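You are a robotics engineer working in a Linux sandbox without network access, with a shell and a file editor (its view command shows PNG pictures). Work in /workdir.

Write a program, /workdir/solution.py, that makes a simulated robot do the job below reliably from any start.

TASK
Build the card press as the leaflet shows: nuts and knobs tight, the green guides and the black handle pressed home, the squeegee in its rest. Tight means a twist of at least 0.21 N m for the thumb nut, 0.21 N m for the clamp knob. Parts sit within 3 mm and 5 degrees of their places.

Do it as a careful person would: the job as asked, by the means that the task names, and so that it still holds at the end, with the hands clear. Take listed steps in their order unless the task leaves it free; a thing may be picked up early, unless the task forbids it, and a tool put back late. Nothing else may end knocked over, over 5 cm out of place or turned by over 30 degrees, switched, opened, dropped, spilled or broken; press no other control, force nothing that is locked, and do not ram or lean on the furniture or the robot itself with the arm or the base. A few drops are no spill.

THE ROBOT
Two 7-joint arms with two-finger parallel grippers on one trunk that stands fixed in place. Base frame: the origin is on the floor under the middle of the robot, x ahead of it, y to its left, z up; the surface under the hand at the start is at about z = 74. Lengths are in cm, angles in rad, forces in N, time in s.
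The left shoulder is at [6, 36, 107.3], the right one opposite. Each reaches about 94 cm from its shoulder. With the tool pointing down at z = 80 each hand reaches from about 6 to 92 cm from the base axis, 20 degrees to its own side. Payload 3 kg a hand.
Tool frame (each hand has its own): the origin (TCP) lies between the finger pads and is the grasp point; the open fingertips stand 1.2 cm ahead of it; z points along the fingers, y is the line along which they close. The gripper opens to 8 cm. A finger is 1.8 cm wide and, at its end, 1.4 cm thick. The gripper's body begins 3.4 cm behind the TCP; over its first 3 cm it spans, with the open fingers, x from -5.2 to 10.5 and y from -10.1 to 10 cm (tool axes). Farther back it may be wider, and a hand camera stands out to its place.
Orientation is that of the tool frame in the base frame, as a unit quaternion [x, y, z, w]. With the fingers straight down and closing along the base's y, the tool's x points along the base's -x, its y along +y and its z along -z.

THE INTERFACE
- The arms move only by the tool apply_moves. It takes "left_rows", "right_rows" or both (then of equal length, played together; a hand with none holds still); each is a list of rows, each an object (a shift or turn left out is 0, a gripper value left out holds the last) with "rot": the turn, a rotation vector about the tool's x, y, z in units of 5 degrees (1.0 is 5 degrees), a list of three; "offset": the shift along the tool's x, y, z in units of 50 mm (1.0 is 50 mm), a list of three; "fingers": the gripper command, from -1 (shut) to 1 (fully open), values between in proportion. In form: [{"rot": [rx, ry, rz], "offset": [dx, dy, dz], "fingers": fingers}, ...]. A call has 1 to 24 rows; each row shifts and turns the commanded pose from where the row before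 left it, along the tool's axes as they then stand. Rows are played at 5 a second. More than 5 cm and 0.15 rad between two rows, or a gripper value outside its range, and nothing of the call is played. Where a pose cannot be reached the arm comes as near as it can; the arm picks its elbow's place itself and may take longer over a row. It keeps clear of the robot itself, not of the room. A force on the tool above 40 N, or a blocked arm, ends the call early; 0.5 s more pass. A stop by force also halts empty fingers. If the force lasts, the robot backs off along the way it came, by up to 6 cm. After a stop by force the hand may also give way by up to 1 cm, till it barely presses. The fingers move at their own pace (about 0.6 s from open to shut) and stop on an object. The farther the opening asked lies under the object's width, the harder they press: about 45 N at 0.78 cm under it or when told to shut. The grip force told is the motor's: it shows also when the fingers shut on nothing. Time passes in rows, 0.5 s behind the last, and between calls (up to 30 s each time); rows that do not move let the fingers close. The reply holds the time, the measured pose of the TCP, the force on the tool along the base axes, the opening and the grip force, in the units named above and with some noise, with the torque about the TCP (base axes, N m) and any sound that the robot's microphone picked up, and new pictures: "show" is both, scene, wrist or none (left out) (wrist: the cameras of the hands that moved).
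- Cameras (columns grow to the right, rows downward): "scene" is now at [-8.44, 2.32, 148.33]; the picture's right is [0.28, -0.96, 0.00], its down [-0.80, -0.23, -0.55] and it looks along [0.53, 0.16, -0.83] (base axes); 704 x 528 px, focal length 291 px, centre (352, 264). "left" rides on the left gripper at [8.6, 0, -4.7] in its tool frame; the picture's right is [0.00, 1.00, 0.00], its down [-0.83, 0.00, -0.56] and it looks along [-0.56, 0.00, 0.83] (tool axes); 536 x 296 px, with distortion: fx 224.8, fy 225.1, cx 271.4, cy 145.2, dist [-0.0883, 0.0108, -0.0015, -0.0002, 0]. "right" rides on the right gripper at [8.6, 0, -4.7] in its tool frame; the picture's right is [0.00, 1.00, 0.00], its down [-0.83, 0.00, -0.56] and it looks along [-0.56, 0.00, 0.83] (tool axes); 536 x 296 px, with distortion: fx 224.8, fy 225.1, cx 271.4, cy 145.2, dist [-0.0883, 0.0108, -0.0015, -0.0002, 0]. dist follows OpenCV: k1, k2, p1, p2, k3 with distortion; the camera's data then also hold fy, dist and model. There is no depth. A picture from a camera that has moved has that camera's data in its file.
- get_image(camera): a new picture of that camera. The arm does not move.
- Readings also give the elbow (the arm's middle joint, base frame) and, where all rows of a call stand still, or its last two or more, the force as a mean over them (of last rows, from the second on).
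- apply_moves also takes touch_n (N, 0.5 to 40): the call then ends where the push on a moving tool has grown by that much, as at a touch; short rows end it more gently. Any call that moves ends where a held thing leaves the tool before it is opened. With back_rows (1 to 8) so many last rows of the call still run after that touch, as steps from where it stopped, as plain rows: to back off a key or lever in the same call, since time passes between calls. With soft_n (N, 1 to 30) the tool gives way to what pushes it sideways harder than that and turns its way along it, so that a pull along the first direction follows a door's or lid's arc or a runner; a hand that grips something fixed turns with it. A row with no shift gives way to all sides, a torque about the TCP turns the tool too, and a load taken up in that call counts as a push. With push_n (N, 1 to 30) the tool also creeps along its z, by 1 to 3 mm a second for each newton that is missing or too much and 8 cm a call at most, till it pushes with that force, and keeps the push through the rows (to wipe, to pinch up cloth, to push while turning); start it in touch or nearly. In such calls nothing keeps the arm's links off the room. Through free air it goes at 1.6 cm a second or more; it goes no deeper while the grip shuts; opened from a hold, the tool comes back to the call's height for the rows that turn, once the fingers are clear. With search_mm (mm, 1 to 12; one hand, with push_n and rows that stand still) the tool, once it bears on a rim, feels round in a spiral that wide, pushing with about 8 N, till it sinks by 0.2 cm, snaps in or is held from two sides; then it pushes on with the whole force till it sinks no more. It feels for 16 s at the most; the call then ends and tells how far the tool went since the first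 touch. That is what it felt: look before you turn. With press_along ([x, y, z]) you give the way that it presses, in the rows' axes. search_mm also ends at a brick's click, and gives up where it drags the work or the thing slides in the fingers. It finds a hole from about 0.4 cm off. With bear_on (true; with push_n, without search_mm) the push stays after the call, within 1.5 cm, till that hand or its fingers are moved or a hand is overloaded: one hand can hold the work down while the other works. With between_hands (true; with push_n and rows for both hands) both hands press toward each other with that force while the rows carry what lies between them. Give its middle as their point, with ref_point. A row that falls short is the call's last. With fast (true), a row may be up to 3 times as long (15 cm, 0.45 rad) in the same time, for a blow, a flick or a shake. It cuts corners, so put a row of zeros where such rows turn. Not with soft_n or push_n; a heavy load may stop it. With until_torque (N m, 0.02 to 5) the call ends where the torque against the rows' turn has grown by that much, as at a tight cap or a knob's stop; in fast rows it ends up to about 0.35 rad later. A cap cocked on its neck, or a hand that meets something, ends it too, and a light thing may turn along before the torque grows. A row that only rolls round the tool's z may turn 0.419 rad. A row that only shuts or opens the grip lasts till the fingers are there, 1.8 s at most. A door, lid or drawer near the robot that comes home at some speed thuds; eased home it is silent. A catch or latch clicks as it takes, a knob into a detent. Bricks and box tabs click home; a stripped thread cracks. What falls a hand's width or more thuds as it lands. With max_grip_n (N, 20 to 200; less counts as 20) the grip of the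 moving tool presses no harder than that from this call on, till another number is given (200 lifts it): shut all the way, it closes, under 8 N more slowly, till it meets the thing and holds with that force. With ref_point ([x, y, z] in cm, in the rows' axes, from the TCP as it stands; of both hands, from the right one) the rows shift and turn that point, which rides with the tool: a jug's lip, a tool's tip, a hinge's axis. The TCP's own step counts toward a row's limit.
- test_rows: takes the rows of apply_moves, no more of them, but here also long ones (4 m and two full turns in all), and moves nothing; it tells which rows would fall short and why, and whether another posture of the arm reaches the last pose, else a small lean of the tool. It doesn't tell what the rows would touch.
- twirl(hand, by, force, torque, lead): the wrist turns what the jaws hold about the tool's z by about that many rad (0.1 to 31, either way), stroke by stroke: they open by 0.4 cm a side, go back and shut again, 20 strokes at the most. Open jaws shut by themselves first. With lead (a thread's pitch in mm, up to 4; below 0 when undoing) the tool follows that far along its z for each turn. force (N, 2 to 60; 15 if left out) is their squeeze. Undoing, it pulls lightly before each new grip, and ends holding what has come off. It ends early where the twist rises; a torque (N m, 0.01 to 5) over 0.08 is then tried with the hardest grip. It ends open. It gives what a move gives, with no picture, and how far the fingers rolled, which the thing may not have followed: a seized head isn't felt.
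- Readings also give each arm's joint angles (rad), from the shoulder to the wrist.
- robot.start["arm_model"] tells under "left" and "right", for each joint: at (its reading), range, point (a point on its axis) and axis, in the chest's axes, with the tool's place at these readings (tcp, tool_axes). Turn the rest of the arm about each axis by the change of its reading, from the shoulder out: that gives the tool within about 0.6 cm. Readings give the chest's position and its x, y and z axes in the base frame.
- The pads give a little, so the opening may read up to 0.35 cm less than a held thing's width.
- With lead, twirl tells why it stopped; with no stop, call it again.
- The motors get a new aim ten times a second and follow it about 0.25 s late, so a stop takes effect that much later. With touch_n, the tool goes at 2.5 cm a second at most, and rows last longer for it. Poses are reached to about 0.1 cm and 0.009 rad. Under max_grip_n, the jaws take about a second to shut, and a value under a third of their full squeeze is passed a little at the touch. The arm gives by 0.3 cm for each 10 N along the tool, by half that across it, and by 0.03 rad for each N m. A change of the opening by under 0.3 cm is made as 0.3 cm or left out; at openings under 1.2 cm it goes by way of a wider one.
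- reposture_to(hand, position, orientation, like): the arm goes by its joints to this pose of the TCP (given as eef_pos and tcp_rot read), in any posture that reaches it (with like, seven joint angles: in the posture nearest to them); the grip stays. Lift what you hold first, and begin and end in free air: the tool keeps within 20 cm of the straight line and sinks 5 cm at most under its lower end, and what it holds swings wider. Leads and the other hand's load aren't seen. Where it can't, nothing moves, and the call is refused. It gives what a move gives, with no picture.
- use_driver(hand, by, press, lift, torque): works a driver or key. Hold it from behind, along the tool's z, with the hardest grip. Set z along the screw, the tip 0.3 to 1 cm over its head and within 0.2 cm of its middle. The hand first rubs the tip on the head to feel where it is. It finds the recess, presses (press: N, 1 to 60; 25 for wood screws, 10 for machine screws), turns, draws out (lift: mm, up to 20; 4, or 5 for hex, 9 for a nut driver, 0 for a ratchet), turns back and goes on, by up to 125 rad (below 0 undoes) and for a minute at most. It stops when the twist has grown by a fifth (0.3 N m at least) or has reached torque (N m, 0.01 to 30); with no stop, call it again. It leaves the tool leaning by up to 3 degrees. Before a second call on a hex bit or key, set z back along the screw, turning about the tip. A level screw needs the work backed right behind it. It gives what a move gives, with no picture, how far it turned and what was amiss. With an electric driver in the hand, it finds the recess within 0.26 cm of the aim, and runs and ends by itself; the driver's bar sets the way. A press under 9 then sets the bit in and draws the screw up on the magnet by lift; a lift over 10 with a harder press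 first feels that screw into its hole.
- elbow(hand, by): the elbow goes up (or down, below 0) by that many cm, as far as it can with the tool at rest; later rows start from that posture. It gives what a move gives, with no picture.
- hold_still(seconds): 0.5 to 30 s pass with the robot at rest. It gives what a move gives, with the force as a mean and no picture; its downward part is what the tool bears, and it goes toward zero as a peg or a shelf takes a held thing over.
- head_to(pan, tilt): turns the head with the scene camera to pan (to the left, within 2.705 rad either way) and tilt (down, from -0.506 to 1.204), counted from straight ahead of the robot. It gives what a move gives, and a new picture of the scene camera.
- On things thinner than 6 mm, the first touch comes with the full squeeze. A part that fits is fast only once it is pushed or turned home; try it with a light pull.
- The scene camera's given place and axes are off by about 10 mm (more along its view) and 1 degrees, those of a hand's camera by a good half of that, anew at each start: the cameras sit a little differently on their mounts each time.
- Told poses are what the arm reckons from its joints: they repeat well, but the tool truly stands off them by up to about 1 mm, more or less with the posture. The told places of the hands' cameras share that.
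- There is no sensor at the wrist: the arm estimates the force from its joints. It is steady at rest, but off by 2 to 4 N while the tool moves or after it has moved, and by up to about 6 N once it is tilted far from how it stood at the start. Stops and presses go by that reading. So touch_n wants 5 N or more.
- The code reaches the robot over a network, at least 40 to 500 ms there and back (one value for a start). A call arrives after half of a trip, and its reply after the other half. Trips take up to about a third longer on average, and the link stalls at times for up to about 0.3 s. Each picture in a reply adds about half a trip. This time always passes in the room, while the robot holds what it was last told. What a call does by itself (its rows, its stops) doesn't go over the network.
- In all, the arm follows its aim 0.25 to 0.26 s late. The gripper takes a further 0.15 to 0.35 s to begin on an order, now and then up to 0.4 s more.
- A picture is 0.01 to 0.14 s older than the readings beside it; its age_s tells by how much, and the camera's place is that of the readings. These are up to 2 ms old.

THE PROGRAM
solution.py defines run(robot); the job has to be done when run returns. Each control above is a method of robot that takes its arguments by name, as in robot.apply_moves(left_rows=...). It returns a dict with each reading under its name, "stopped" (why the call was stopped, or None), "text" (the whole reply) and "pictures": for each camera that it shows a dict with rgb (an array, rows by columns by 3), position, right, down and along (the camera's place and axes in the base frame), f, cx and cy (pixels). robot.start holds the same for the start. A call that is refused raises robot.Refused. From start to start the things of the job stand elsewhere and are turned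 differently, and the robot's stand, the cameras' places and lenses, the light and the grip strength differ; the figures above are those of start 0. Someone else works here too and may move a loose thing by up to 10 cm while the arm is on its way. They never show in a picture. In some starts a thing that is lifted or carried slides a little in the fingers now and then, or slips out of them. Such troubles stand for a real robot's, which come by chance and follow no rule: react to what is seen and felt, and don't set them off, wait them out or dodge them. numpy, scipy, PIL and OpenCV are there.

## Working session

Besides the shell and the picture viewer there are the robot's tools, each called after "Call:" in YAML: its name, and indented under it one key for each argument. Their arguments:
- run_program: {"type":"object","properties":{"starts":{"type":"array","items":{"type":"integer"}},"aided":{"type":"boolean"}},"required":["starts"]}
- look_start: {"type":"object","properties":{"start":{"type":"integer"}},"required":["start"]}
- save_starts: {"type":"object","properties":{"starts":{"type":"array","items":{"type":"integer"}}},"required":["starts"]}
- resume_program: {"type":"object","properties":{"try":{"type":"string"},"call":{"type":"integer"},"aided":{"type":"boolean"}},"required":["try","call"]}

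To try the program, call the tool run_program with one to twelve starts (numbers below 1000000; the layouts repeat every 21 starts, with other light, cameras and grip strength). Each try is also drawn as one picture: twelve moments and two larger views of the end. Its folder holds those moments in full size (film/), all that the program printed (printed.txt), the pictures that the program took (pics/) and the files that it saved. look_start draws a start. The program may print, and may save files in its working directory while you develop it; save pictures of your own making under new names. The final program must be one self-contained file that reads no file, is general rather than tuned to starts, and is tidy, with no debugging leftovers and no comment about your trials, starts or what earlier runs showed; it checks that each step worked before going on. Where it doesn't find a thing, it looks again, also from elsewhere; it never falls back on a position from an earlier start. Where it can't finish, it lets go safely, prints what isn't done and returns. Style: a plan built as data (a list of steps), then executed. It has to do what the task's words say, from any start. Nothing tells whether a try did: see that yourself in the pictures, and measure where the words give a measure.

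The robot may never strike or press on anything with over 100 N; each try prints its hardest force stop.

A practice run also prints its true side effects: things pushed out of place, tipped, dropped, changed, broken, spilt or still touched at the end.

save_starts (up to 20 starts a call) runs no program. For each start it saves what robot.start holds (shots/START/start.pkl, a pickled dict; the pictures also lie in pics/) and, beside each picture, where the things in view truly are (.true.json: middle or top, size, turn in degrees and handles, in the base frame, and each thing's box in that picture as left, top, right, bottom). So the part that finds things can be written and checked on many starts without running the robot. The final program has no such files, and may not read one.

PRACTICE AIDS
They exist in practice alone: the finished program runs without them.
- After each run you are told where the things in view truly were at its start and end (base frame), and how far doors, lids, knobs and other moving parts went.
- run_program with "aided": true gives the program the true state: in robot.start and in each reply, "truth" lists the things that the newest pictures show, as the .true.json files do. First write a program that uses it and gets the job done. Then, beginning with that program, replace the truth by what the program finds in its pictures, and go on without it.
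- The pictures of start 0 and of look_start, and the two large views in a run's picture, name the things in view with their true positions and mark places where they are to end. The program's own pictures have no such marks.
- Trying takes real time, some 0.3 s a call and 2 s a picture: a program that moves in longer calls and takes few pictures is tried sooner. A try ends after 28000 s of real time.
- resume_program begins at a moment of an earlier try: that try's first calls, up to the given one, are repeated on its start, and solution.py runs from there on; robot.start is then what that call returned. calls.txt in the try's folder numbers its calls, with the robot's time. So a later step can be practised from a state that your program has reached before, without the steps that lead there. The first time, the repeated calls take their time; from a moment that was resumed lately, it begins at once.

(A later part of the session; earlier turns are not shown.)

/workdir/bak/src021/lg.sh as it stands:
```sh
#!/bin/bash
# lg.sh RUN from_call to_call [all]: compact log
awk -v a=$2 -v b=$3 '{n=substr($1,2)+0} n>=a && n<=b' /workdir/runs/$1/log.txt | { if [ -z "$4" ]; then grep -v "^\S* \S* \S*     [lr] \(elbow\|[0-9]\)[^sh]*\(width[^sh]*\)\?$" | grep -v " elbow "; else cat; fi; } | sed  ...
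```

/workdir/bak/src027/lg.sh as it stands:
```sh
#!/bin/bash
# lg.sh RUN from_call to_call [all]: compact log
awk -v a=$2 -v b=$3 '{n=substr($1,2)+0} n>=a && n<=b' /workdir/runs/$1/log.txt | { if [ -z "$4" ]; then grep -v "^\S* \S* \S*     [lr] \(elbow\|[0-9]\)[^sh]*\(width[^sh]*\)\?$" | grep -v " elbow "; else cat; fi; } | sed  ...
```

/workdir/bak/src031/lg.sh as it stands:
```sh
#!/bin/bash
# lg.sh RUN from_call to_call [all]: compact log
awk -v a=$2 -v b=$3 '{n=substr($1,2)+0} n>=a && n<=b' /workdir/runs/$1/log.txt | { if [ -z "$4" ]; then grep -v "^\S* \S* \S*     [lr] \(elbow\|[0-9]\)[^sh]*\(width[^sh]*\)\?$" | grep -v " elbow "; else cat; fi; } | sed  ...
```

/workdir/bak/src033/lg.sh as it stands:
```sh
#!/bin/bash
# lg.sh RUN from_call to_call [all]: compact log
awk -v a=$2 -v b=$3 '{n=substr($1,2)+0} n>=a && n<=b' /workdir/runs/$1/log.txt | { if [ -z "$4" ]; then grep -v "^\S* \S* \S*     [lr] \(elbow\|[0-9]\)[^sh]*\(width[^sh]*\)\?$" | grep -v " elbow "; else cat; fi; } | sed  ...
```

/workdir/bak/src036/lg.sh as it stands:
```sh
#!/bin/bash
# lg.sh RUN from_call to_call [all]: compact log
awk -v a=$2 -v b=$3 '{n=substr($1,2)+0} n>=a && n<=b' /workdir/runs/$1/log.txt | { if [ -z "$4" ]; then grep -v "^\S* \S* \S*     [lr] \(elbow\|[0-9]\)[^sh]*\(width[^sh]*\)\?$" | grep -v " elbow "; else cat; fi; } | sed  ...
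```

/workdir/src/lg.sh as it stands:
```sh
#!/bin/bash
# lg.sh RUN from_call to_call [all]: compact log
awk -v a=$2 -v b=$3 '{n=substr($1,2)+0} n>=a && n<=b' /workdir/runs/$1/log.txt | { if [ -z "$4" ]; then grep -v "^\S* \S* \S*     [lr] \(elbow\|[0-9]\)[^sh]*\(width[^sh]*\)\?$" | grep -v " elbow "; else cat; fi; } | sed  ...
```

```bash
cd /workdir/src && W=200 ./lg.sh 039_start447 655 830 | head -120
```

```text
658 track [0.81 0.81] [ 0.03 0.08 -0.01 0. -0. 0.45] False
658 measure handle 0.74 [0.71 0.75] [35.28 17.99 80.85] tilt 1.5/-119 yaw -118.4 moved [ 0.01 -0. -0.02] mid [35.29 18. 80.15]
658 miss handle [-0.06 -0.06 -0.01 1.35 -0.75 0. ] None
658 RESULT handle [ 0.09 -0.01 1.54 0. ]
658 memory 375
658 === STEP 16 squeegee
658 plan squeegee [29.96 46.99 78.53] tilt 0.0/-131 yaw -0.0 -> left cost 5.9 direct 1.9 grasp [ 0. -0.1 1.28] off 20 w 1.6 tooltilt 20 yaw 90
658 miss squeegee [ 0.01 29. -1.99 0. -0. -0.64] [30.0, 47.0, 77.8]
658 plan squeegee [29.96 46.99 78.53] tilt 0.0/-131 yaw -0.0 -> left cost 5.9 direct 1.9 grasp [ 0. -0.1 1.28] off 20 w 1.6 tooltilt 20 yaw 90
665 measure squeegee 0.74 [0.68 0.7 ] [29.89 46.94 78.56] tilt 0.0/-159 yaw 0.0 moved [-0.07 -0.05 0.03] mid [29.89 46.94 77.78]
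665 plan squeegee [29.89 46.94 78.56] tilt 0.0/-159 yaw 0.0 -> left cost 5.9 direct 1.9 grasp [ 0. -0.1 1.28] off 20 w 1.6 tooltilt 20 yaw 90
668 measure squeegee 0.73 [0.69 0.69 0.64] [29.89 46.95 78.56] tilt 0.0/-158 yaw -0.0 moved [-0. 0. -0.] mid [29.89 46.95 77.78]
668 follow [-0. 0. -0. 0. 0. -0.07] 0.64
670 l 6 {'touch_n': 8} [29.95 47.09 79.85] e [0.06 0.04 0.01] [ 0.2 0.1 -0.1] F [ 0. -2. 1.] w 3.0 0 J-11/1/-15
673 grip squeegee [0.64 0.71 0.72] [-0.38 0.07 1.27] change [-0.07 0.01 0. ] [0. 0.4 0.1]
674 l 24 [36.77 42.97 83.13] e [ 5.8 24.58 -4.43] [-10.8 -5.9 152.1] F [-0. -1. 1.] w 0.0 20 J-4/-3/-10 stop4: the held thing left the tool
674 SETBACK the left hand did not get there: stop4: the held thing left the tool
684 r reposture_to {'position': [46.0, -36.0, 107.3], 'orientation': [0, 1, 0, 0], 'like': [0.04206, -0.25028, -0.00297, 2.28062, -0.0014, 1.10828, 0.03665]} [ 46.03 -36.02 107.34] e [ 1.16 -44.29 0.0
716 track [0.77 0.02] [-0. -0.11 -0.01 0. -0. -0.42] False
716 found squeegee 1 0.48 [36.79 45.02 75.62] tilt 90.0/-9 yaw -77.0; 0.08 [36.16 46.33 79.58] tilt 90.0/81 yaw 171.1;
720 measure squeegee 0.47 [0.59 0.52] [36.79 45.03 75.64] tilt 90.0/-9 yaw -86.3 moved [-0. 0.01 0.02] mid [36.02 45.15 75.64]
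720 plan squeegee [36.79 45.03 75.64] tilt 90.0/-9 yaw -86.3 -> left cost 38.8 direct inf grasp [ 0.85 -4.15 -0.78] off 90 w 5.5 tooltilt 45 yaw 81
720 miss squeegee [ 6.62 27.03 -4.87 7.36 89.78 -7.36] [36.1, 45.2, 75.7]
720 plan squeegee [36.79 45.03 75.64] tilt 90.0/-9 yaw -86.3 -> left cost 38.8 direct inf grasp [ 0.85 -4.15 -0.78] off 90 w 5.5 tooltilt 45 yaw 81
724 measure squeegee 0.53 [0.59 0.64] [36.76 45. 75.61] tilt 90.0/-9 yaw 2.8 moved [-0.03 -0.03 -0.03] mid [35.99 45.12 75.61]
724 plan squeegee [36.76 45. 75.61] tilt 90.0/-9 yaw 2.8 -> left cost 38.8 direct inf grasp [ 0.85 -4.15 -0.78] off 90 w 5.5 tooltilt 45 yaw 81
726 measure squeegee 0.53 [0.57 0.64 0.62] [36.75 45. 75.59] tilt 90.0/-9 yaw -25.1 moved [-0.01 0. -0.01] mid [35.98 45.12 75.59]
726 follow [-0.01 0. -0.01 0. -0. 0. ] 0.62
728 l 6 {'touch_n': 8} [36.61 49.24 76.48] e [-0. 0.02 0.04] [-0. -0.3 0.1] F [ 1. -1. 1.] w 6.81 0 J-11/27/-23
731 grip squeegee [0.56 0.57 0.57] [ 2.32 -0.71 3.59] change [0.01 0.06 0.01] [ 0.2 -0.3 -0.4]
731 rest [ 0.87 -0.69 4.95] tilt 90.0/-89 yaw -179.4
734 grip squeegee [0.48 0.52 0.24] [ 2.31 -0.74 3.62] change [-0.01 -0.02 0.03] [-0.2 -0.6 -0.3]
735 l 6 {'touch_n': 7} [49.39 50.04 84.1 ] e [-0.04 0.02 0.09] [ 0.2 -0.3 0.2] F [ 0. -2. 0.] w 5.48 26 J-23/31/2
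737 miss squeegee [ 18.17 32.21 -0.74 -87.65 -24.04 24.04] [48.8, 49.7, 82.8]
737 plan squeegee [48.32 50.24 79.77] tilt 90.0/121 yaw 30.9 -> left cost 13.2 direct 7.2 grasp [ 0. -0.19 1.23] off 40 w 1.6 tooltilt 50 yaw -59
741 measure squeegee 0.34 [0.34 0.44] [48.27 50.41 79.85] tilt 90.0/123 yaw 33.2 moved [-0.04 0.17 0.08] mid [48.7 49.76 79.85]
741 SETBACK the squeegee is not where it was
778 track [0.86 0.86] [-0. 0.02 0.01 0. -0. -0.01] False
778 found squeegee 1 0.40 [48.41 50.48 79.81] tilt 90.0/120 yaw -149.6; 0.07 [ 30. -17.78 77.59] tilt 90.0/0 yaw 25.7;
782 measure squeegee 0.36 [0.44 0.41] [48.46 50.54 79.74] tilt 90.0/119 yaw -151.5 moved [ 0.05 0.07 -0.08] mid [48.83 49.86 79.74]
782 plan squeegee [48.46 50.54 79.74] tilt 90.0/119 yaw -151.5 -> left cost 13.2 direct 7.2 grasp [ 0. -0.19 1.23] off 40 w 1.6 tooltilt 50 yaw -61
782 miss squeegee [ 18.31 32.49 -0.79 -87.99 -22.24 22.23] [48.8, 49.8, 79.9]
782 plan squeegee [48.46 50.54 79.74] tilt 90.0/119 yaw -151.5 -> left cost 13.2 direct 7.2 grasp [ 0. -0.19 1.23] off 40 w 1.6 tooltilt 50 yaw -61
786 measure squeegee 0.36 [0.44 0.38] [48.34 50.43 79.88] tilt 90.0/122 yaw -147.8 moved [-0.12 -0.11 0.14] mid [48.75 49.78 79.88]
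786 SETBACK the squeegee is not where it was
824 track [0.87 0.87] [-0. 0. -0. 0. -0. 0.01] False
824 found squeegee 1 0.38 [48.42 50.48 79.78] tilt 90.0/120 yaw -149.5; 0.07 [ 29.95 -17.71 77.66] tilt 90.0/0 yaw 16.7;
828 measure squeegee 0.36 [0.45 0.41] [48.46 50.53 79.76] tilt 90.0/119 yaw -151.3 moved [ 0.04 0.05 -0.02] mid [48.83 49.85 79.76]
828 plan squeegee [48.46 50.53 79.76] tilt 90.0/119 yaw -151.3 -> left cost 13.2 direct 7.2 grasp [ 0. -0.19 1.23] off 40 w 1.6 tooltilt 50 yaw -61
828 miss squeegee [ 18.32 32.47 -0.76 -87.97 -22.35 22.35] [48.8, 49.8, 79.9]
828 plan squeegee [48.46 50.53 79.76] tilt 90.0/119 yaw -151.3 -> left cost 13.2 direct 7.2 grasp [ 0. -0.19 1.23] off 40 w 1.6 tooltilt 50 yaw -61
```

View /workdir/runs/039_start447/film.png

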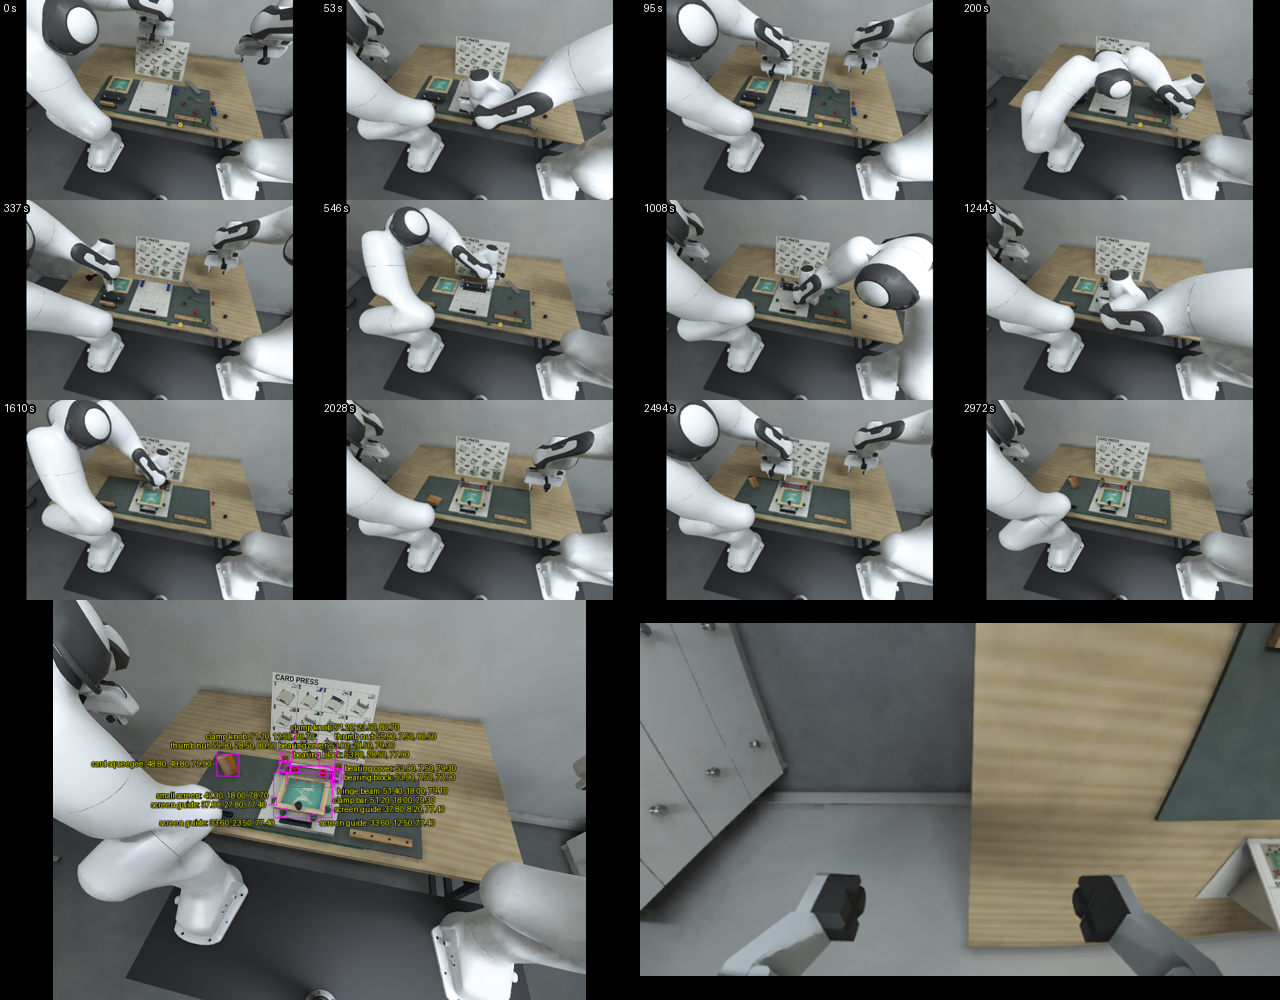

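```bash
cd /workdir/src && cat d_find.py; cat b_model2.py
```

```text
# ---------------------------------------------------------------- finding things in pictures

def ramp(value, zero, one):
    return np.clip((value - zero) / (one - zero), 0, 1)


def colour_map(name, rgb):
    """How well each pixel fits the named colour, from 0 to 1; rgb is in shares of the base's white."""
    logs = np.log(np.maximum(rgb, 0) + 0.02)
    red, blue, light = logs[..., 0] - logs[..., 1], logs[..., 2] - logs[..., 1], rgb[..., 1]
    grey = [(red + blue, -0.08, 0), (blue, -0.08, -0.02), (blue, 0.3, 0.2), (red, 0.15, 0.08)]
    rules = {"blue": [(blue, 0.2, 0.5)],
             "red": [(red + 0.6 * blue, 0.25, 0.55)],
             "yellow": [(blue, -0.4, -0.7), (red, -0.15, 0), (red + 0.25 * blue, 0.25, 0.15)],
             "green": [(red, -0.2, -0.45), (blue, -0.18, -0.32)],
             "teal": [(red, -0.2, -0.3), (blue, -0.25, -0.15), (blue, 0.15, 0.05)],
             "wood": [(red + 0.45 * blue, 0.02, 0.05), (blue, -0.03, -0.1)],
             "pale": grey + [(light, 0.3, 0.45)],
             "black": grey + [(light, 0.7, 0.5)]}[name]
    return np.maximum(np.min([ramp(*rule) for rule in rules], 0), ramp(light, 0.22, 0.16) * (name == "black"))


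def level_points(xs, ys, z):
    return np.stack([*np.meshgrid(xs, ys, indexing="ij"), np.full((len(xs), len(ys)), z)], -1)


def peaks(image, count, apart):
    """The rows and columns of the highest local peaks."""
    spots = np.argwhere((image >= cv2.dilate(image, np.ones((apart, apart), np.uint8))) & (image > 0))
    return spots[np.argsort(-image[tuple(spots.T)])[:count]]


def best_match(image, xs, ys, z, half, pattern, yaws):
    """How well and where on a level picture a pattern fits best; pattern(x, y) is its brightness."""
    cell = xs[1] - xs[0]
    rows, columns = (round(side / cell) for side in half)
    grid = level_points(np.arange(-rows, rows + 1), np.arange(-columns, columns + 1), 0) * cell
    best = -1, None
    for yaw in yaws:
        template = pattern(*np.moveaxis(grid @ turn(Z * yaw), -1, 0)[:2]).astype(np.float32)
        _, match, _, (column, row) = cv2.minMaxLoc(cv2.matchTemplate(image, template, cv2.TM_CCOEFF_NORMED))
        if match > best[0]:
            best = match, pose([xs[row + rows], ys[column + columns], z], turn(Z * yaw))
    return best


class Overview:
    """Views of the table, blended into pictures from straight above for any height. Earlier views
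    from the same places tell what is new."""

    CELL = 0.2

    def __init__(self, views, middle, earlier=()):
        self.views, self.levels = views, {}
        self.xs, self.ys = middle[0] + np.arange(-26, 40, self.CELL), middle[1] + np.arange(-62, 62, self.CELL)
        self.earlier = Overview(earlier, middle) if earlier else None

    def blend(self, z, picture):
        """The views as if all they show were at this height; picture(view) has three channels."""
        size = len(self.ys), len(self.xs)
        points = cv2.resize(level_points(self.xs, self.ys, round(z * 2) / 2), (size[0] // 3, size[1] // 3))
        total = np.zeros((*size[::-1], 4), np.float32)
        for view in self.views:
            near = (1 + (length(points[..., :2] - view.eye[:2]) / 12) ** 2) ** -5
            pixels = cv2.resize(view.project(points).astype(np.float32), size)
            weighted = np.dstack([picture(view) * view.feather, view.feather]).astype(np.float32)
            total += view.sample(pixels, weighted, cv2.INTER_LINEAR) * cv2.resize(np.float32(near), size)[..., None]
        return total[..., :3] / (total[..., 3:] + 1e-12)

    def level(self, z):
        if round(z * 2) not in self.levels:
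            self.levels[round(z * 2)] = self.blend(z, lambda view: view.balanced(view.rgb))
        return self.levels[round(z * 2)]

    def news(self, z):
        """A weight that is low where nothing has changed."""
        if not self.earlier:
            return np.ones((len(self.xs), len(self.ys)), np.float32)
        change = length(np.log(self.level(z) + 0.08) - np.log(self.earlier.level(z) + 0.08))
        change = cv2.dilate(cv2.erode(change, np.ones((3, 3))), np.ones((9, 9)))
        return 0.3 + 0.7 * ramp(change, 0.12, 0.25)

    def nearest(self, spot):
        views = [view for view in self.views if view.shows(spot[None])[0]]
        return sorted(views, key=lambda view: length(view.eye - spot))[:5]

    def spot(self, row, column, z):
        return np.array([self.xs[row], self.ys[column], z])

    def colour_spots(self, kind, z, free, count):
        """The middles of the largest patches of a part's colour."""
        shade = colour_map(kind.colour, self.level(z)) * self.news(z) * free(level_points(self.xs, self.ys, z))
        shade = cv2.morphologyEx(shade.astype(np.float32), cv2.MORPH_OPEN, np.ones((3, 3)))
        shade = cv2.GaussianBlur(shade, (0, 0), 0.55 * kind.shape.radius / self.CELL)
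        return [self.spot(*peak, z) for peak in peaks(shade - 0.04, count, 11)]

    def outline_guesses(self, kind, floor, free, count, known):
        """Poses on a floor of this height at which the part's outline and colour fit best, leaving the
        edges of some known solids aside."""
        guesses = []
        for rest in kind.rests:
            top = floor + np.median(carry(rest, kind.shape.points[kind.shape.seen_from(500 * rest[2, :3])])[:, 2])
            picture = self.level(top)
            slopes = [cv2.Sobel(picture, cv2.CV_32F, 1 - k, k) / (0.15 + 0.25 * picture) for k in (1, 0)]
            field = np.dstack([(slopes[0] ** 2 - slopes[1] ** 2).sum(2), 2 * (slopes[0] * slopes[1]).sum(2)])
            field = cv2.GaussianBlur(field / (1 + length(field)[..., None]), (0, 0), 0.6)
            field *= self.blend(top, lambda view: np.dstack([view.unexplained(known)] * 3))[..., :2] ** 3
            field = np.dstack([field, colour_map(kind.colour, picture)]) * self.news(top)[..., None]
            step = min(12, 40 / kind.shape.radius)
            yaws = np.arange(0, 360 / (kind.fold if abs(rest[2, 2]) > 0.99 else 1), step)
            poses = [pose(rot=turn(Z * yaw)) @ rest for yaw in yaws]
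            margin = int(kind.shape.radius / self.CELL) + 6
            field = np.pad(field, ((margin, margin), (margin, margin), (0, 0)))
            best = which = 0
            for number, at in enumerate(poses):
                match = cv2.matchTemplate(field, self.stencil(kind, at, margin), cv2.TM_CCORR)
                best, which = np.maximum(best, match), np.where(match > best, number, which)
            guesses += [(best[row, column], shifted(poses[which[row, column]], self.spot(row, column, floor)))
                        for row, column in peaks(best * free(level_points(self.xs, self.ys, top)), count, 11)]
        guesses.sort(key=lambda guess: -guess[0])
        return [at for _, at in guesses[:count + 2]]

    def stencil(self, kind, at, margin):
        """What the part looks like from above: the directions of its edges, and where its colour is."""
        shape, stencil = kind.shape, np.zeros((2 * margin + 1, 2 * margin + 1, 3), np.float32)

        def cells(points):
            return np.rint(carry(at, points)[:, :2] / self.CELL + margin).astype(np.int32)
        index = shape.seen_from(carry(inverse(at), 500 * Z))
        tangents = shape.tangents[index] @ at[:2, :3].T
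        weights = shape.weights[index] * length(tangents) * (1 + shape.crosswise[index])
        double = 2 * np.radians(heading(tangents) + 90)
        np.add.at(stencil, tuple(cells(shape.points[index]).T),
                  np.c_[np.cos(double), np.sin(double), 0 * double] * (weights / weights.sum())[:, None])
        inside = np.zeros(stencil.shape[:2], np.uint8)
        for solid in kind.painted:
            cv2.fillConvexPoly(inside, cv2.convexHull(cells(solid.corners)[:, ::-1].copy()), 1)
        around = cv2.dilate(inside, np.ones((9, 9), np.uint8)) - cv2.dilate(inside, np.ones((3, 3), np.uint8))
        stencil[..., 2] = inside / inside.sum() - 0.7 * around / around.sum()
        return stencil


def tangent_planes(kind, spot, view, others):
    """Planes through the eye that touch the patch of a part's colour at the spot: normals and offsets."""
    middle = view.project(spot)
    reach = 1.35 * kind.shape.radius * view.focal[0] / abs((spot - view.eye) @ view.pose[:3, 2])
    labels = view.patches(kind.colour)
    pixels = np.argwhere(labels)[:, ::-1]
    pixels = pixels[length(pixels - middle) < reach]
    owners = labels[pixels[:, 1], pixels[:, 0]]
    central = owners[length(pixels - middle) < 0.6 * reach]
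    if len(central) < 15:
        return []
    pixels = pixels[owners == np.bincount(central).argmax()]
    ways = circle(1, 0, 20)[:, :2]
    touch = pixels[(pixels @ ways.T).argmax(0)] + 0.3 * ways
    normals = unit(np.cross(view.rays(touch), view.rays(touch + ways[:, ::-1] * [1, -1])))
    beyond = view.eye + view.rays(touch + 2 * ways) * (length(spot - view.eye) - 1)
    return np.c_[normals, normals @ view.eye][view.shows(beyond, others)]


def hull_guesses(kind, spot, views, others):
    """Poses at which the part's hull touches the rim of its patch of colour in every view."""
    planes = np.array([plane for view in views for plane in tangent_planes(kind, spot, view, others)])
    if len(planes) < 12:
        return []
    normals = planes[:, :3]
    gaps = planes[:, 3] - normals @ spot - ((normals @ kind.turns) @ kind.shape.corners.T).max(-1)
    weights = np.ones(gaps.shape)
    for _ in range(4):
        weighted = normals.T * weights[:, None]
        shifts = np.linalg.solve(weighted @ normals + 0.02 * np.eye(3), weighted @ gaps[..., None])[..., 0]
        weights = 1 / (1 + ((gaps - shifts @ normals.T) / 0.12) ** 2)
    resting, guesses = (kind.turns[:, 2] @ kind.ups.T).max(1) > 0.98, []
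    for allowed, count in ((resting, 4), (~resting, 2)):
        cost = np.where(allowed, -np.log(weights).mean(1), np.inf)
        for _ in range(count):
            best = cost.argmin()
            guesses.append(pose(spot + shifts[best], kind.turns[best]))
            cost[angle(kind.turns[:, :, 2], kind.turns[best, :, 2]) < 50] = np.inf
    return guesses


def colour_score(kind, at, views, others=()):
    """The share of the part's visible painted surface that has its colour. Bare metal looks pale only
    on top: its sides mirror the mat."""
    points = carry(at, kind.painted[0].roof(kind.paint, at[2, :3]) if kind.colour == "pale" else kind.paint)
    shades = [colour_map(kind.colour, view.balanced(view.colours(points, others))) for view in views]
    return sum(map(np.sum, shades)) / (sum(map(len, shades)) + 1)


def rating(kind, at, views, others=()):
    """How well the views bear out a part at this pose, from 0 to 1."""
    colour = ramp(colour_score(kind, at, views, others), 0, 0.65)
    return colour and colour * edge_score(kind.shape, at, views, others, own=not kind.vivid)


@dataclass(eq=False)
class Part:
    """One part of the kit. seated: the step that has put it in its place; placings: how often it has been
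    put there; drags: the shifts by which it has been dragged."""
    kind: Kind
    pose: np.ndarray = None
    last_seen: np.ndarray = None
    seated: object = None
    placings: int = 0
    drags: tuple = ()

    def forget(self):
        self.pose, self.last_seen = None, self.pose

    def solids(self):
        return [solid.moved(self.pose) for solid in self.kind.shape.solids]


class Scene:
    """Where the fixtures and the parts are. A part that is held, or not found yet, has no pose."""

    def __init__(self):
        self.parts = []

    def set_fixtures(self, mat, leaflet):
        """The mat has the frame in which the base first stands."""
        self.mat, self.leaflet = mat, leaflet
        self.table = mat[2, 3] + TABLE_TOP
        self.floors = [TABLE.moved(mat), MAT.moved(mat)]
        self.set_base(mat)

    def set_base(self, base):
        """Move the base with all that is seated on it."""
        for part in self.parts:
            if part.seated:
                part.pose = base @ inverse(self.base) @ part.pose
        self.base = base
        self.fixtures = ([solid.moved(self.mat) for solid in (RACK, *HOLDER)]
                         + [solid.moved(base) for solid in BASE.solids] + [LEAFLET.moved(self.leaflet)])
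        self.ground = HeightMap(self.floors + self.fixtures)
        self.mapped = [], self.ground

    def part_solids(self, without=None):
        return [solid for part in self.parts if part is not without and part.pose is not None
                for solid in part.solids()]

    def solids(self, without=None):
        return self.fixtures + self.part_solids(without)

    def heights(self, without=None):
        state = [part.pose.tobytes() for part in self.parts if part is not without and part.pose is not None]
        if state != self.mapped[0]:
            self.mapped = state, HeightMap(self.part_solids(without), self.ground)
        return self.mapped[1]

    def over_base(self, points, margin):
        return BASE.solids[0].gap(carry(inverse(self.base), points) * [1, 1, 0]) < margin

    def free_spots(self, radius, off_base):
        """Some level spots with room around them, spread over the mat and the base."""
        heights = self.heights()
        grid = carry(self.mat, level_points(np.arange(-10, 13, 2), np.arange(-40, 41, 2), 0).reshape(-1, 3))
        disc = np.vstack([circle(r, 0, 36) for r in np.linspace(0, radius + 2, 20)])
        tops = heights.height(grid[:, None] + disc, 0.45)
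        grid[:, 2] = tops.max(1)
        holes = length(grid[:, None] - carry(self.base, GUIDE_HOLES)).min(1)
        grid = grid[(np.ptp(tops, axis=1) < 0.1) & (grid[:, 2] < self.ground.height(grid) + 0.1)
                    & (holes > 3.5) & ~(off_base & self.over_base(grid, 1))]
        crowding = np.maximum(0, heights.height(grid[:, None] + 2.2 * disc) - grid[:, 2:]).mean(1)
        spots = []
        for spot in grid[np.argsort(crowding + abs(grid[:, 1]) / 200)]:
            if all(length(spot - other) > 7 for other in spots):
                spots.append(spot)
        return spots[:16]

    def find_leaflet(self, overview):
        """The leaflet stands behind the base; its white lower edge shows on the wood."""
        pale = colour_map("pale", overview.level(self.table))
        pale[overview.xs < self.base[0, 3] + 15.5] = 0
        match, rough = best_match(pale, overview.xs, overview.ys, self.table, (5, 25),
                                  lambda x, y: (abs(y) < 21.2) * (x > 0) * np.where(x < 1.5, 1, 0.6), range(-20, 21))
        dbg('leaflet', match, P(inverse(self.base) @ rough))
        if match > 0.4:
            self.set_fixtures(self.base, fit(Shape([LEAFLET], spacing=1), rough, overview.views, (6, 4, 3, 2),
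                                             (1, 1, 1e-3, 1e-3, 1e-3, 3), self.fixtures[:-1]))

    def plausibility(self, kind, at, others):
        """1 for a pose at which the part rests on something; less where it floats or sinks in."""
        skin = carry(at, kind.skin)
        near = [solid for solid in others if length(solid.centre - at[:3, 3]) < solid.radius + kind.shape.radius]
        gaps = [solid.gap(skin).min() for solid in self.floors + near]
        sunk = min(gaps[:2] if kind.vivid else gaps)
        return min(np.interp(min(gaps), (0.2, 0.55), (1, 0.5)), np.interp(-sunk, (0.2, 0.55, 0.8), (1, 0.5, 0.2)))

    def settled(self, kind, at):
        """The nearest pose in which the part would rest on level ground."""
        at = kind.levelled(at)
        gap = self.ground.headroom(at[None], kind.skin, 0)[0]
        return shifted(at, -Z * gap * (abs(gap) < 0.8))

    def draped(self, kind, at, heights):
        """The part let down at this spot and tipped so that it lies as low as it can."""
        tips = level_points(range(-42, 43, 6), range(-42, 43, 6), 0).reshape(-1, 3)
        poses = np.array([pose(at[:3, 3], rot) for rot in turn(tips) @ kind.levelled(at)[:3, :3]])
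        room = heights.headroom(poses, kind.skin, 0)
        return shifted(poses[room.argmax()], -room.max() * Z)

    def best_fit(self, kind, guesses, views, others):
        """The rating and the pose that fit best, from the guesses and what looks like the best of them."""
        fits = []

        def attempt(guess, reaches=(4, 3, 2, 1.5), level=False):
            spot, lean = pose(guess[:3, 3]), 0.01 if level else 20
            at = fit(kind.shape, spot, views, reaches, (2, 2, 2, lean, lean, 20), others, inverse(spot) @ guess)
            usual = kind.vivid or at[2, 2] > 0.7 or kind.two_sided and at[2, 2] < -0.7
            score = rating(kind, at, views, others) * self.plausibility(kind, at, others)
            fits.append((score * (1 if usual else 0.8) * (1.07 if level else 1), at))
            dbg_alt(*fits[-1])
            fits.sort(key=lambda entry: -entry[0])
        for guess in guesses:
            attempt(guess)
        if not fits or fits[0][0] < 0.06:
            return 0, None
        attempt(self.settled(kind, fits[0][1]), (10, 7, 5, 3, 2, 1.5), level=True)
        if fits[0][0] < 0.5:
            heights = HeightMap(others, self.ground)
            for guess in [nudged(fits[0][1], np.r_[by, 0, 0, 0]) for by in circle(kind.shape.radius / 7, 0, 4)]:
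                attempt(guess, (6, 4, 3, 2, 1.5))
                if not kind.vivid:
                    attempt(self.draped(kind, guess, heights), (10, 7, 5, 3, 2, 1.5))
            for guess in () if kind.vivid else kind.tumbled(fits[0][1]):
                attempt(guess, (6, 4, 4, 3, 2, 1.5))
        for _ in range(3):
            attempt(fits[0][1])
        for twin in kind.lookalikes(fits[0][1]):
            attempt(twin)
        for guess in (fits[0][1], guesses[0]):
            attempt(self.settled(kind, guess), level=True)
        return fits[0]

    def search(self, kind, overview, floors, missing):
        """Ratings and poses of the likeliest new parts of a kind that lie on floors of these heights."""
        heights, others, count = self.heights(), self.solids(), len(missing)
        guesses = [[part.last_seen] for part in missing if part.last_seen is not None]

        def off_leaflet(spots):
            return self.fixtures[-1].gap(spots) > 0.5

        def uncovered(tops):
            return heights.height(tops) < tops[..., 2] + 1
        for floor in floors:
            if kind.vivid:
                guesses += [hull_guesses(kind, spot, overview.nearest(spot), others)
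                            for spot in overview.colour_spots(kind, floor + 1, off_leaflet, count + 5)]
            else:
                outlines = [guess for known in (others, [])
                            for guess in overview.outline_guesses(kind, floor, uncovered, count + 2, known)]
                guesses += [[guess, self.draped(kind, guess, heights)] for number, guess in enumerate(outlines)
                            if not any(np.allclose(guess, other, atol=0.25) for other in outlines[:number])]
        found = [self.best_fit(kind, poses, overview.nearest(poses[0][:3, 3]), others) for poses in guesses if poses]
        kept = [(None, part.pose) for part in self.parts if part.kind is kind and part.pose is not None]
        known = len(kept)
        for score, at in sorted(found, key=lambda entry: -entry[0]):
            if score > 0 and off_leaflet(at[:3, 3]) \
                    and all(length((at - other)[:3, 3]) > max(1.8, kind.shape.radius / 2) for _, other in kept):
                kept.append((score, at))
        return kept[known:]


# ---------------------------------------------------------------- the parts

ANY_PITCH, SOME_PITCH = range(-180, 180, 10), range(-50, 51, 10)


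@dataclass
class Hold:
    """A family of grasps: at these points of a part, closing along these lines, with the point so far
    ahead of the TCP, and with the tool pitched about the closing line."""
    points: list
    lines: list
    width: float
    depths: tuple
    pitches: range
    cost: float = 0


@dataclass(eq=False)
class Kind:
    """A sort of part. painted: the solids that have its colour; fold: how many turns about z look alike;
    lies: its directions that may point up when it lies loose; twins: turns after which it looks nearly
    the same; axial: it is put in with the first of its holds, along its axis; slack: how far off its
    lie it may be let go."""
    name: str
    shape: Shape
    colour: str
    painted: list
    fold: int
    lies: list
    holds: list
    twins: list = ()
    two_sided: bool = False
    axial: bool = False
    slack: float = 0

    def __post_init__(self):
        shape = self.shape
        self.vivid = self.colour in ("blue", "red", "yellow", "green")
        self.painted = [shape.solids[k] for k in self.painted]
        self.paint = np.vstack([0.2 * solid.centre + 0.8 * solid.skin(shape.radius / 6) for solid in self.painted])
        self.skin = np.vstack([solid.skin(max(0.4, shape.radius / 12)) for solid in shape.solids])
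        self.middle = (shape.corners.min(0) + shape.corners.max(0)) / 2
        self.hold_points = np.unique(np.round([point for hold in self.holds for point in hold.points]), axis=0)
        self.lengthwise = np.ptp(shape.corners, axis=0).argmax()
        self.symmetries = np.array([pose(rot=turn(Z * spin * 360 / self.fold) @ turn(X * 180 * flip))
                                    for spin in range(self.fold) for flip in range(1 + self.two_sided)])
        self.rests = [self.grounded(pose(rot=swing(up, Z))) for up in self.lies]
        self.ups = np.vstack([self.symmetries[:, :3, :3] @ up for up in self.lies])
        spiral = np.arange(300) + 0.5
        leans = turn(np.outer(137.5 * spiral, Z)) @ turn(np.outer(np.degrees(np.arccos(1 - spiral / 150)), Y))
        self.turns = (leans[:, None] @ turn(np.outer(np.arange(0, 360 / self.fold - 7, 15), Z))).reshape(-1, 3, 3)
        self.grasps, self.widths, self.costs, self.fitting = map(np.array, zip(*self.list_grasps()))

    def lookalikes(self, at):
        """Poses that are easily taken for this one."""
        turns = [turn(twin) for twin in self.twins] + [turn(180 * at[2, :3])] * (self.fold != 2)
        return [at @ pose(self.middle, rot) @ pose(-self.middle) for rot in turns]

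    def tumbled(self, at):
        """This pose rolled about the part's length or, for a round part, tipped over to every side."""
        along, middle = at[:3, self.lengthwise], carry(at, self.middle)
        tips = circle(80, 0, 6) if self.axial else np.outer((-60, -30, 30, 60), along)
        return [pose(middle, turn(tip)) @ pose(-middle) @ at for tip in tips]

    def levelled(self, at):
        """The part tipped from this pose into the nearest way in which it can lie."""
        ups = self.ups @ at[:3, :3].T
        return pose(at[:3, 3], swing(ups[ups[:, 2].argmax()], Z) @ at[:3, :3])

    def grounded(self, at):
        """The part lowered from this pose to a floor at height zero."""
        return shifted(at, -Z * carry(at, self.shape.corners)[:, 2].min())

    def list_grasps(self):
        """For each grasp: the tool in the part's frame, its width and cost, and if it can put the part in."""
        for hold in self.holds:
            fingers = finger_points(hold.width + 0.1)
            for point, line, depth, pitch in itertools.product(hold.points, hold.lines, hold.depths, hold.pitches):
                rot = (swing(Y, line) if line[2] else turn(Z * (heading(line) - 90))) @ tool_turn(0, pitch)
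                tool = pose(point - depth * rot[:, 2], rot)
                skin, tips = carry(inverse(tool), self.skin), carry(tool, fingers)
                if (self.shape.radius < 3 or all(solid.gap(skin).min() > 0.3 for solid in PALM[:3])) \
                        and all(solid.gap(tips).min() > 0.02 for solid in self.shape.solids):
                    yield (tool, hold.width, hold.cost + 3 * abs(depth - hold.depths[0]),
                           not self.axial or hold is self.holds[0])

    def tools(self, at):
        """The tool poses of all grasps of the part at this pose, by grasp and by symmetry."""
        if self.fold > 12 and abs(at[2, 2]) < 0.999:
            at = at @ pose(rot=turn(Z * heading(at[2, :3])))
        return at @ self.symmetries @ self.grasps[:, None]


def leaning(degrees):
    return turn(Y * degrees) @ Z


MIDDLE = [(0, 0, 0)]
KINDS = {kind.name: kind for kind in (
    Kind("screen", SCREEN, "teal", [4], 1, [Z],
         [Hold([(x, y, 0) for x in (-1, 1) for y in (-8, 8)], [Y, -Y], 2, (0.65, 0.95), SOME_PITCH),
          Hold([(7, 0, 0), (-7, -2.5, 0), (-7, 2.5, 0)], [X, -X], 2, (0.65, 0.95), SOME_PITCH, 1)]),
    Kind("beam", BEAM, "black", [0, 1], 1, [Z],
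         [Hold([(0, 0, 0.3)], [X, -X], 4, (0.55, 0.9, 1.25, 1.4), SOME_PITCH),
          Hold([(0, -3, 0.3), (0, 3, 0.3)], [X, -X], 4, (0.55, 0.9), SOME_PITCH, 5)]),
    Kind("bar", BAR, "pale", [0], 2, [Z, Y],
         [Hold(MIDDLE, [Y], 4, (0.9, 1.1), SOME_PITCH),
          Hold([(-3, 0, 0), (3, 0, 0)], [Y], 4, (0.9, 1.1), SOME_PITCH, 4)], two_sided=True),
    Kind("squeegee", SQUEEGEE, "wood", [0], 2, [Z, X, Y],
         [Hold([(0, 0, 1)], [X], 1.6, (0.3,), SOME_PITCH),
          Hold([(0, -3, 0.6), (0, 3, 0.6)], [X], 1.6, (0.6,), SOME_PITCH, 2),
          Hold([(0, -3.3, -0.78), (0, 3.3, -0.78)], [Z, -Z], 5.45, (0.7, 1.2), range(-180, 180, 15), 2)], slack=3),
    Kind("block", BLOCK, "blue", [0, 1, 2], 2, [Z, Y, -Z],
         [Hold(MIDDLE, [Y], 2.4, (0.5, 0.85), ANY_PITCH), Hold(MIDDLE, [X], 6.4, (0.5, 0.85), ANY_PITCH, 1),
          Hold([(-1.9, 0, 0), (1.9, 0, 0)], [Y, Z, -Z], 2.4, (0.85,), range(-180, 180, 15), 3)],
         twins=[180 * X, 90 * X, -90 * X], slack=14),
    Kind("nut", NUT, "yellow", [0, 1], 24, [Z, X, -Z],
         [Hold(MIDDLE, [Y], 2.76, (0.55, 0.8), [0]),
          Hold([(0, 0, 0), (0, 0, -0.45)], [Y], 2.76, (0.5, 0.85), ANY_PITCH, 1)],
         twins=[180 * X], axial=True, slack=14),
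    Kind("knob", KNOB, "red", [0, 1], 7, [Z, X, -Z],
         [Hold([(0.07, 0, 0)], [X, -X], 2.66, (0.45, 0.8), [0]),
          Hold([(0.07, 0, 0), (0.07, 0, -0.4)], [X, -X], 2.66, (0.5, 0.85), ANY_PITCH, 1),
          Hold([(-0.2, 0, 0), (-0.2, 0, -0.4)], [Y, -Y], 2.73, (0.5, 0.85), ANY_PITCH, 1.5)],
         twins=[180 * X], axial=True, slack=14),
    Kind("guide", GUIDE, "green", [0, 1, 2], 24, [leaning(48), leaning(114)],
         [Hold([(0, 0, 1.2)], [Y], 1.38, (0.35,), [0]), Hold(MIDDLE, [Y], 2.58, (0.5, 0.75, 0.92), ANY_PITCH, 1),
          Hold([(0, 0, -1.25)], [Y], 0.76, (0.6,), range(-120, 121, 10), 5)],
         axial=True, slack=8),
    Kind("cover", COVER, "pale", [0], 2, [Z, Y],
         [Hold(MIDDLE, [Y], 2.4, (0.9, 1.1), SOME_PITCH), Hold(MIDDLE, [X], 6.4, (0.9, 1.1, 1.4), ANY_PITCH, 1),
          Hold([(-2, 0, 0), (2, 0, 0)], [Y], 2.4, (0.9, 1.1), SOME_PITCH, 3)], two_sided=True, slack=40),
    Kind("handle", HANDLE, "black", [0, 1], 24, [Z, leaning(78), -Z],
         [Hold(MIDDLE, [Y], 2.4, (0.3,), [0]), Hold(MIDDLE, [Y], 2.4, (0.4, 0.8), ANY_PITCH, 1)],
         twins=[180 * X], axial=True, slack=10))}
```

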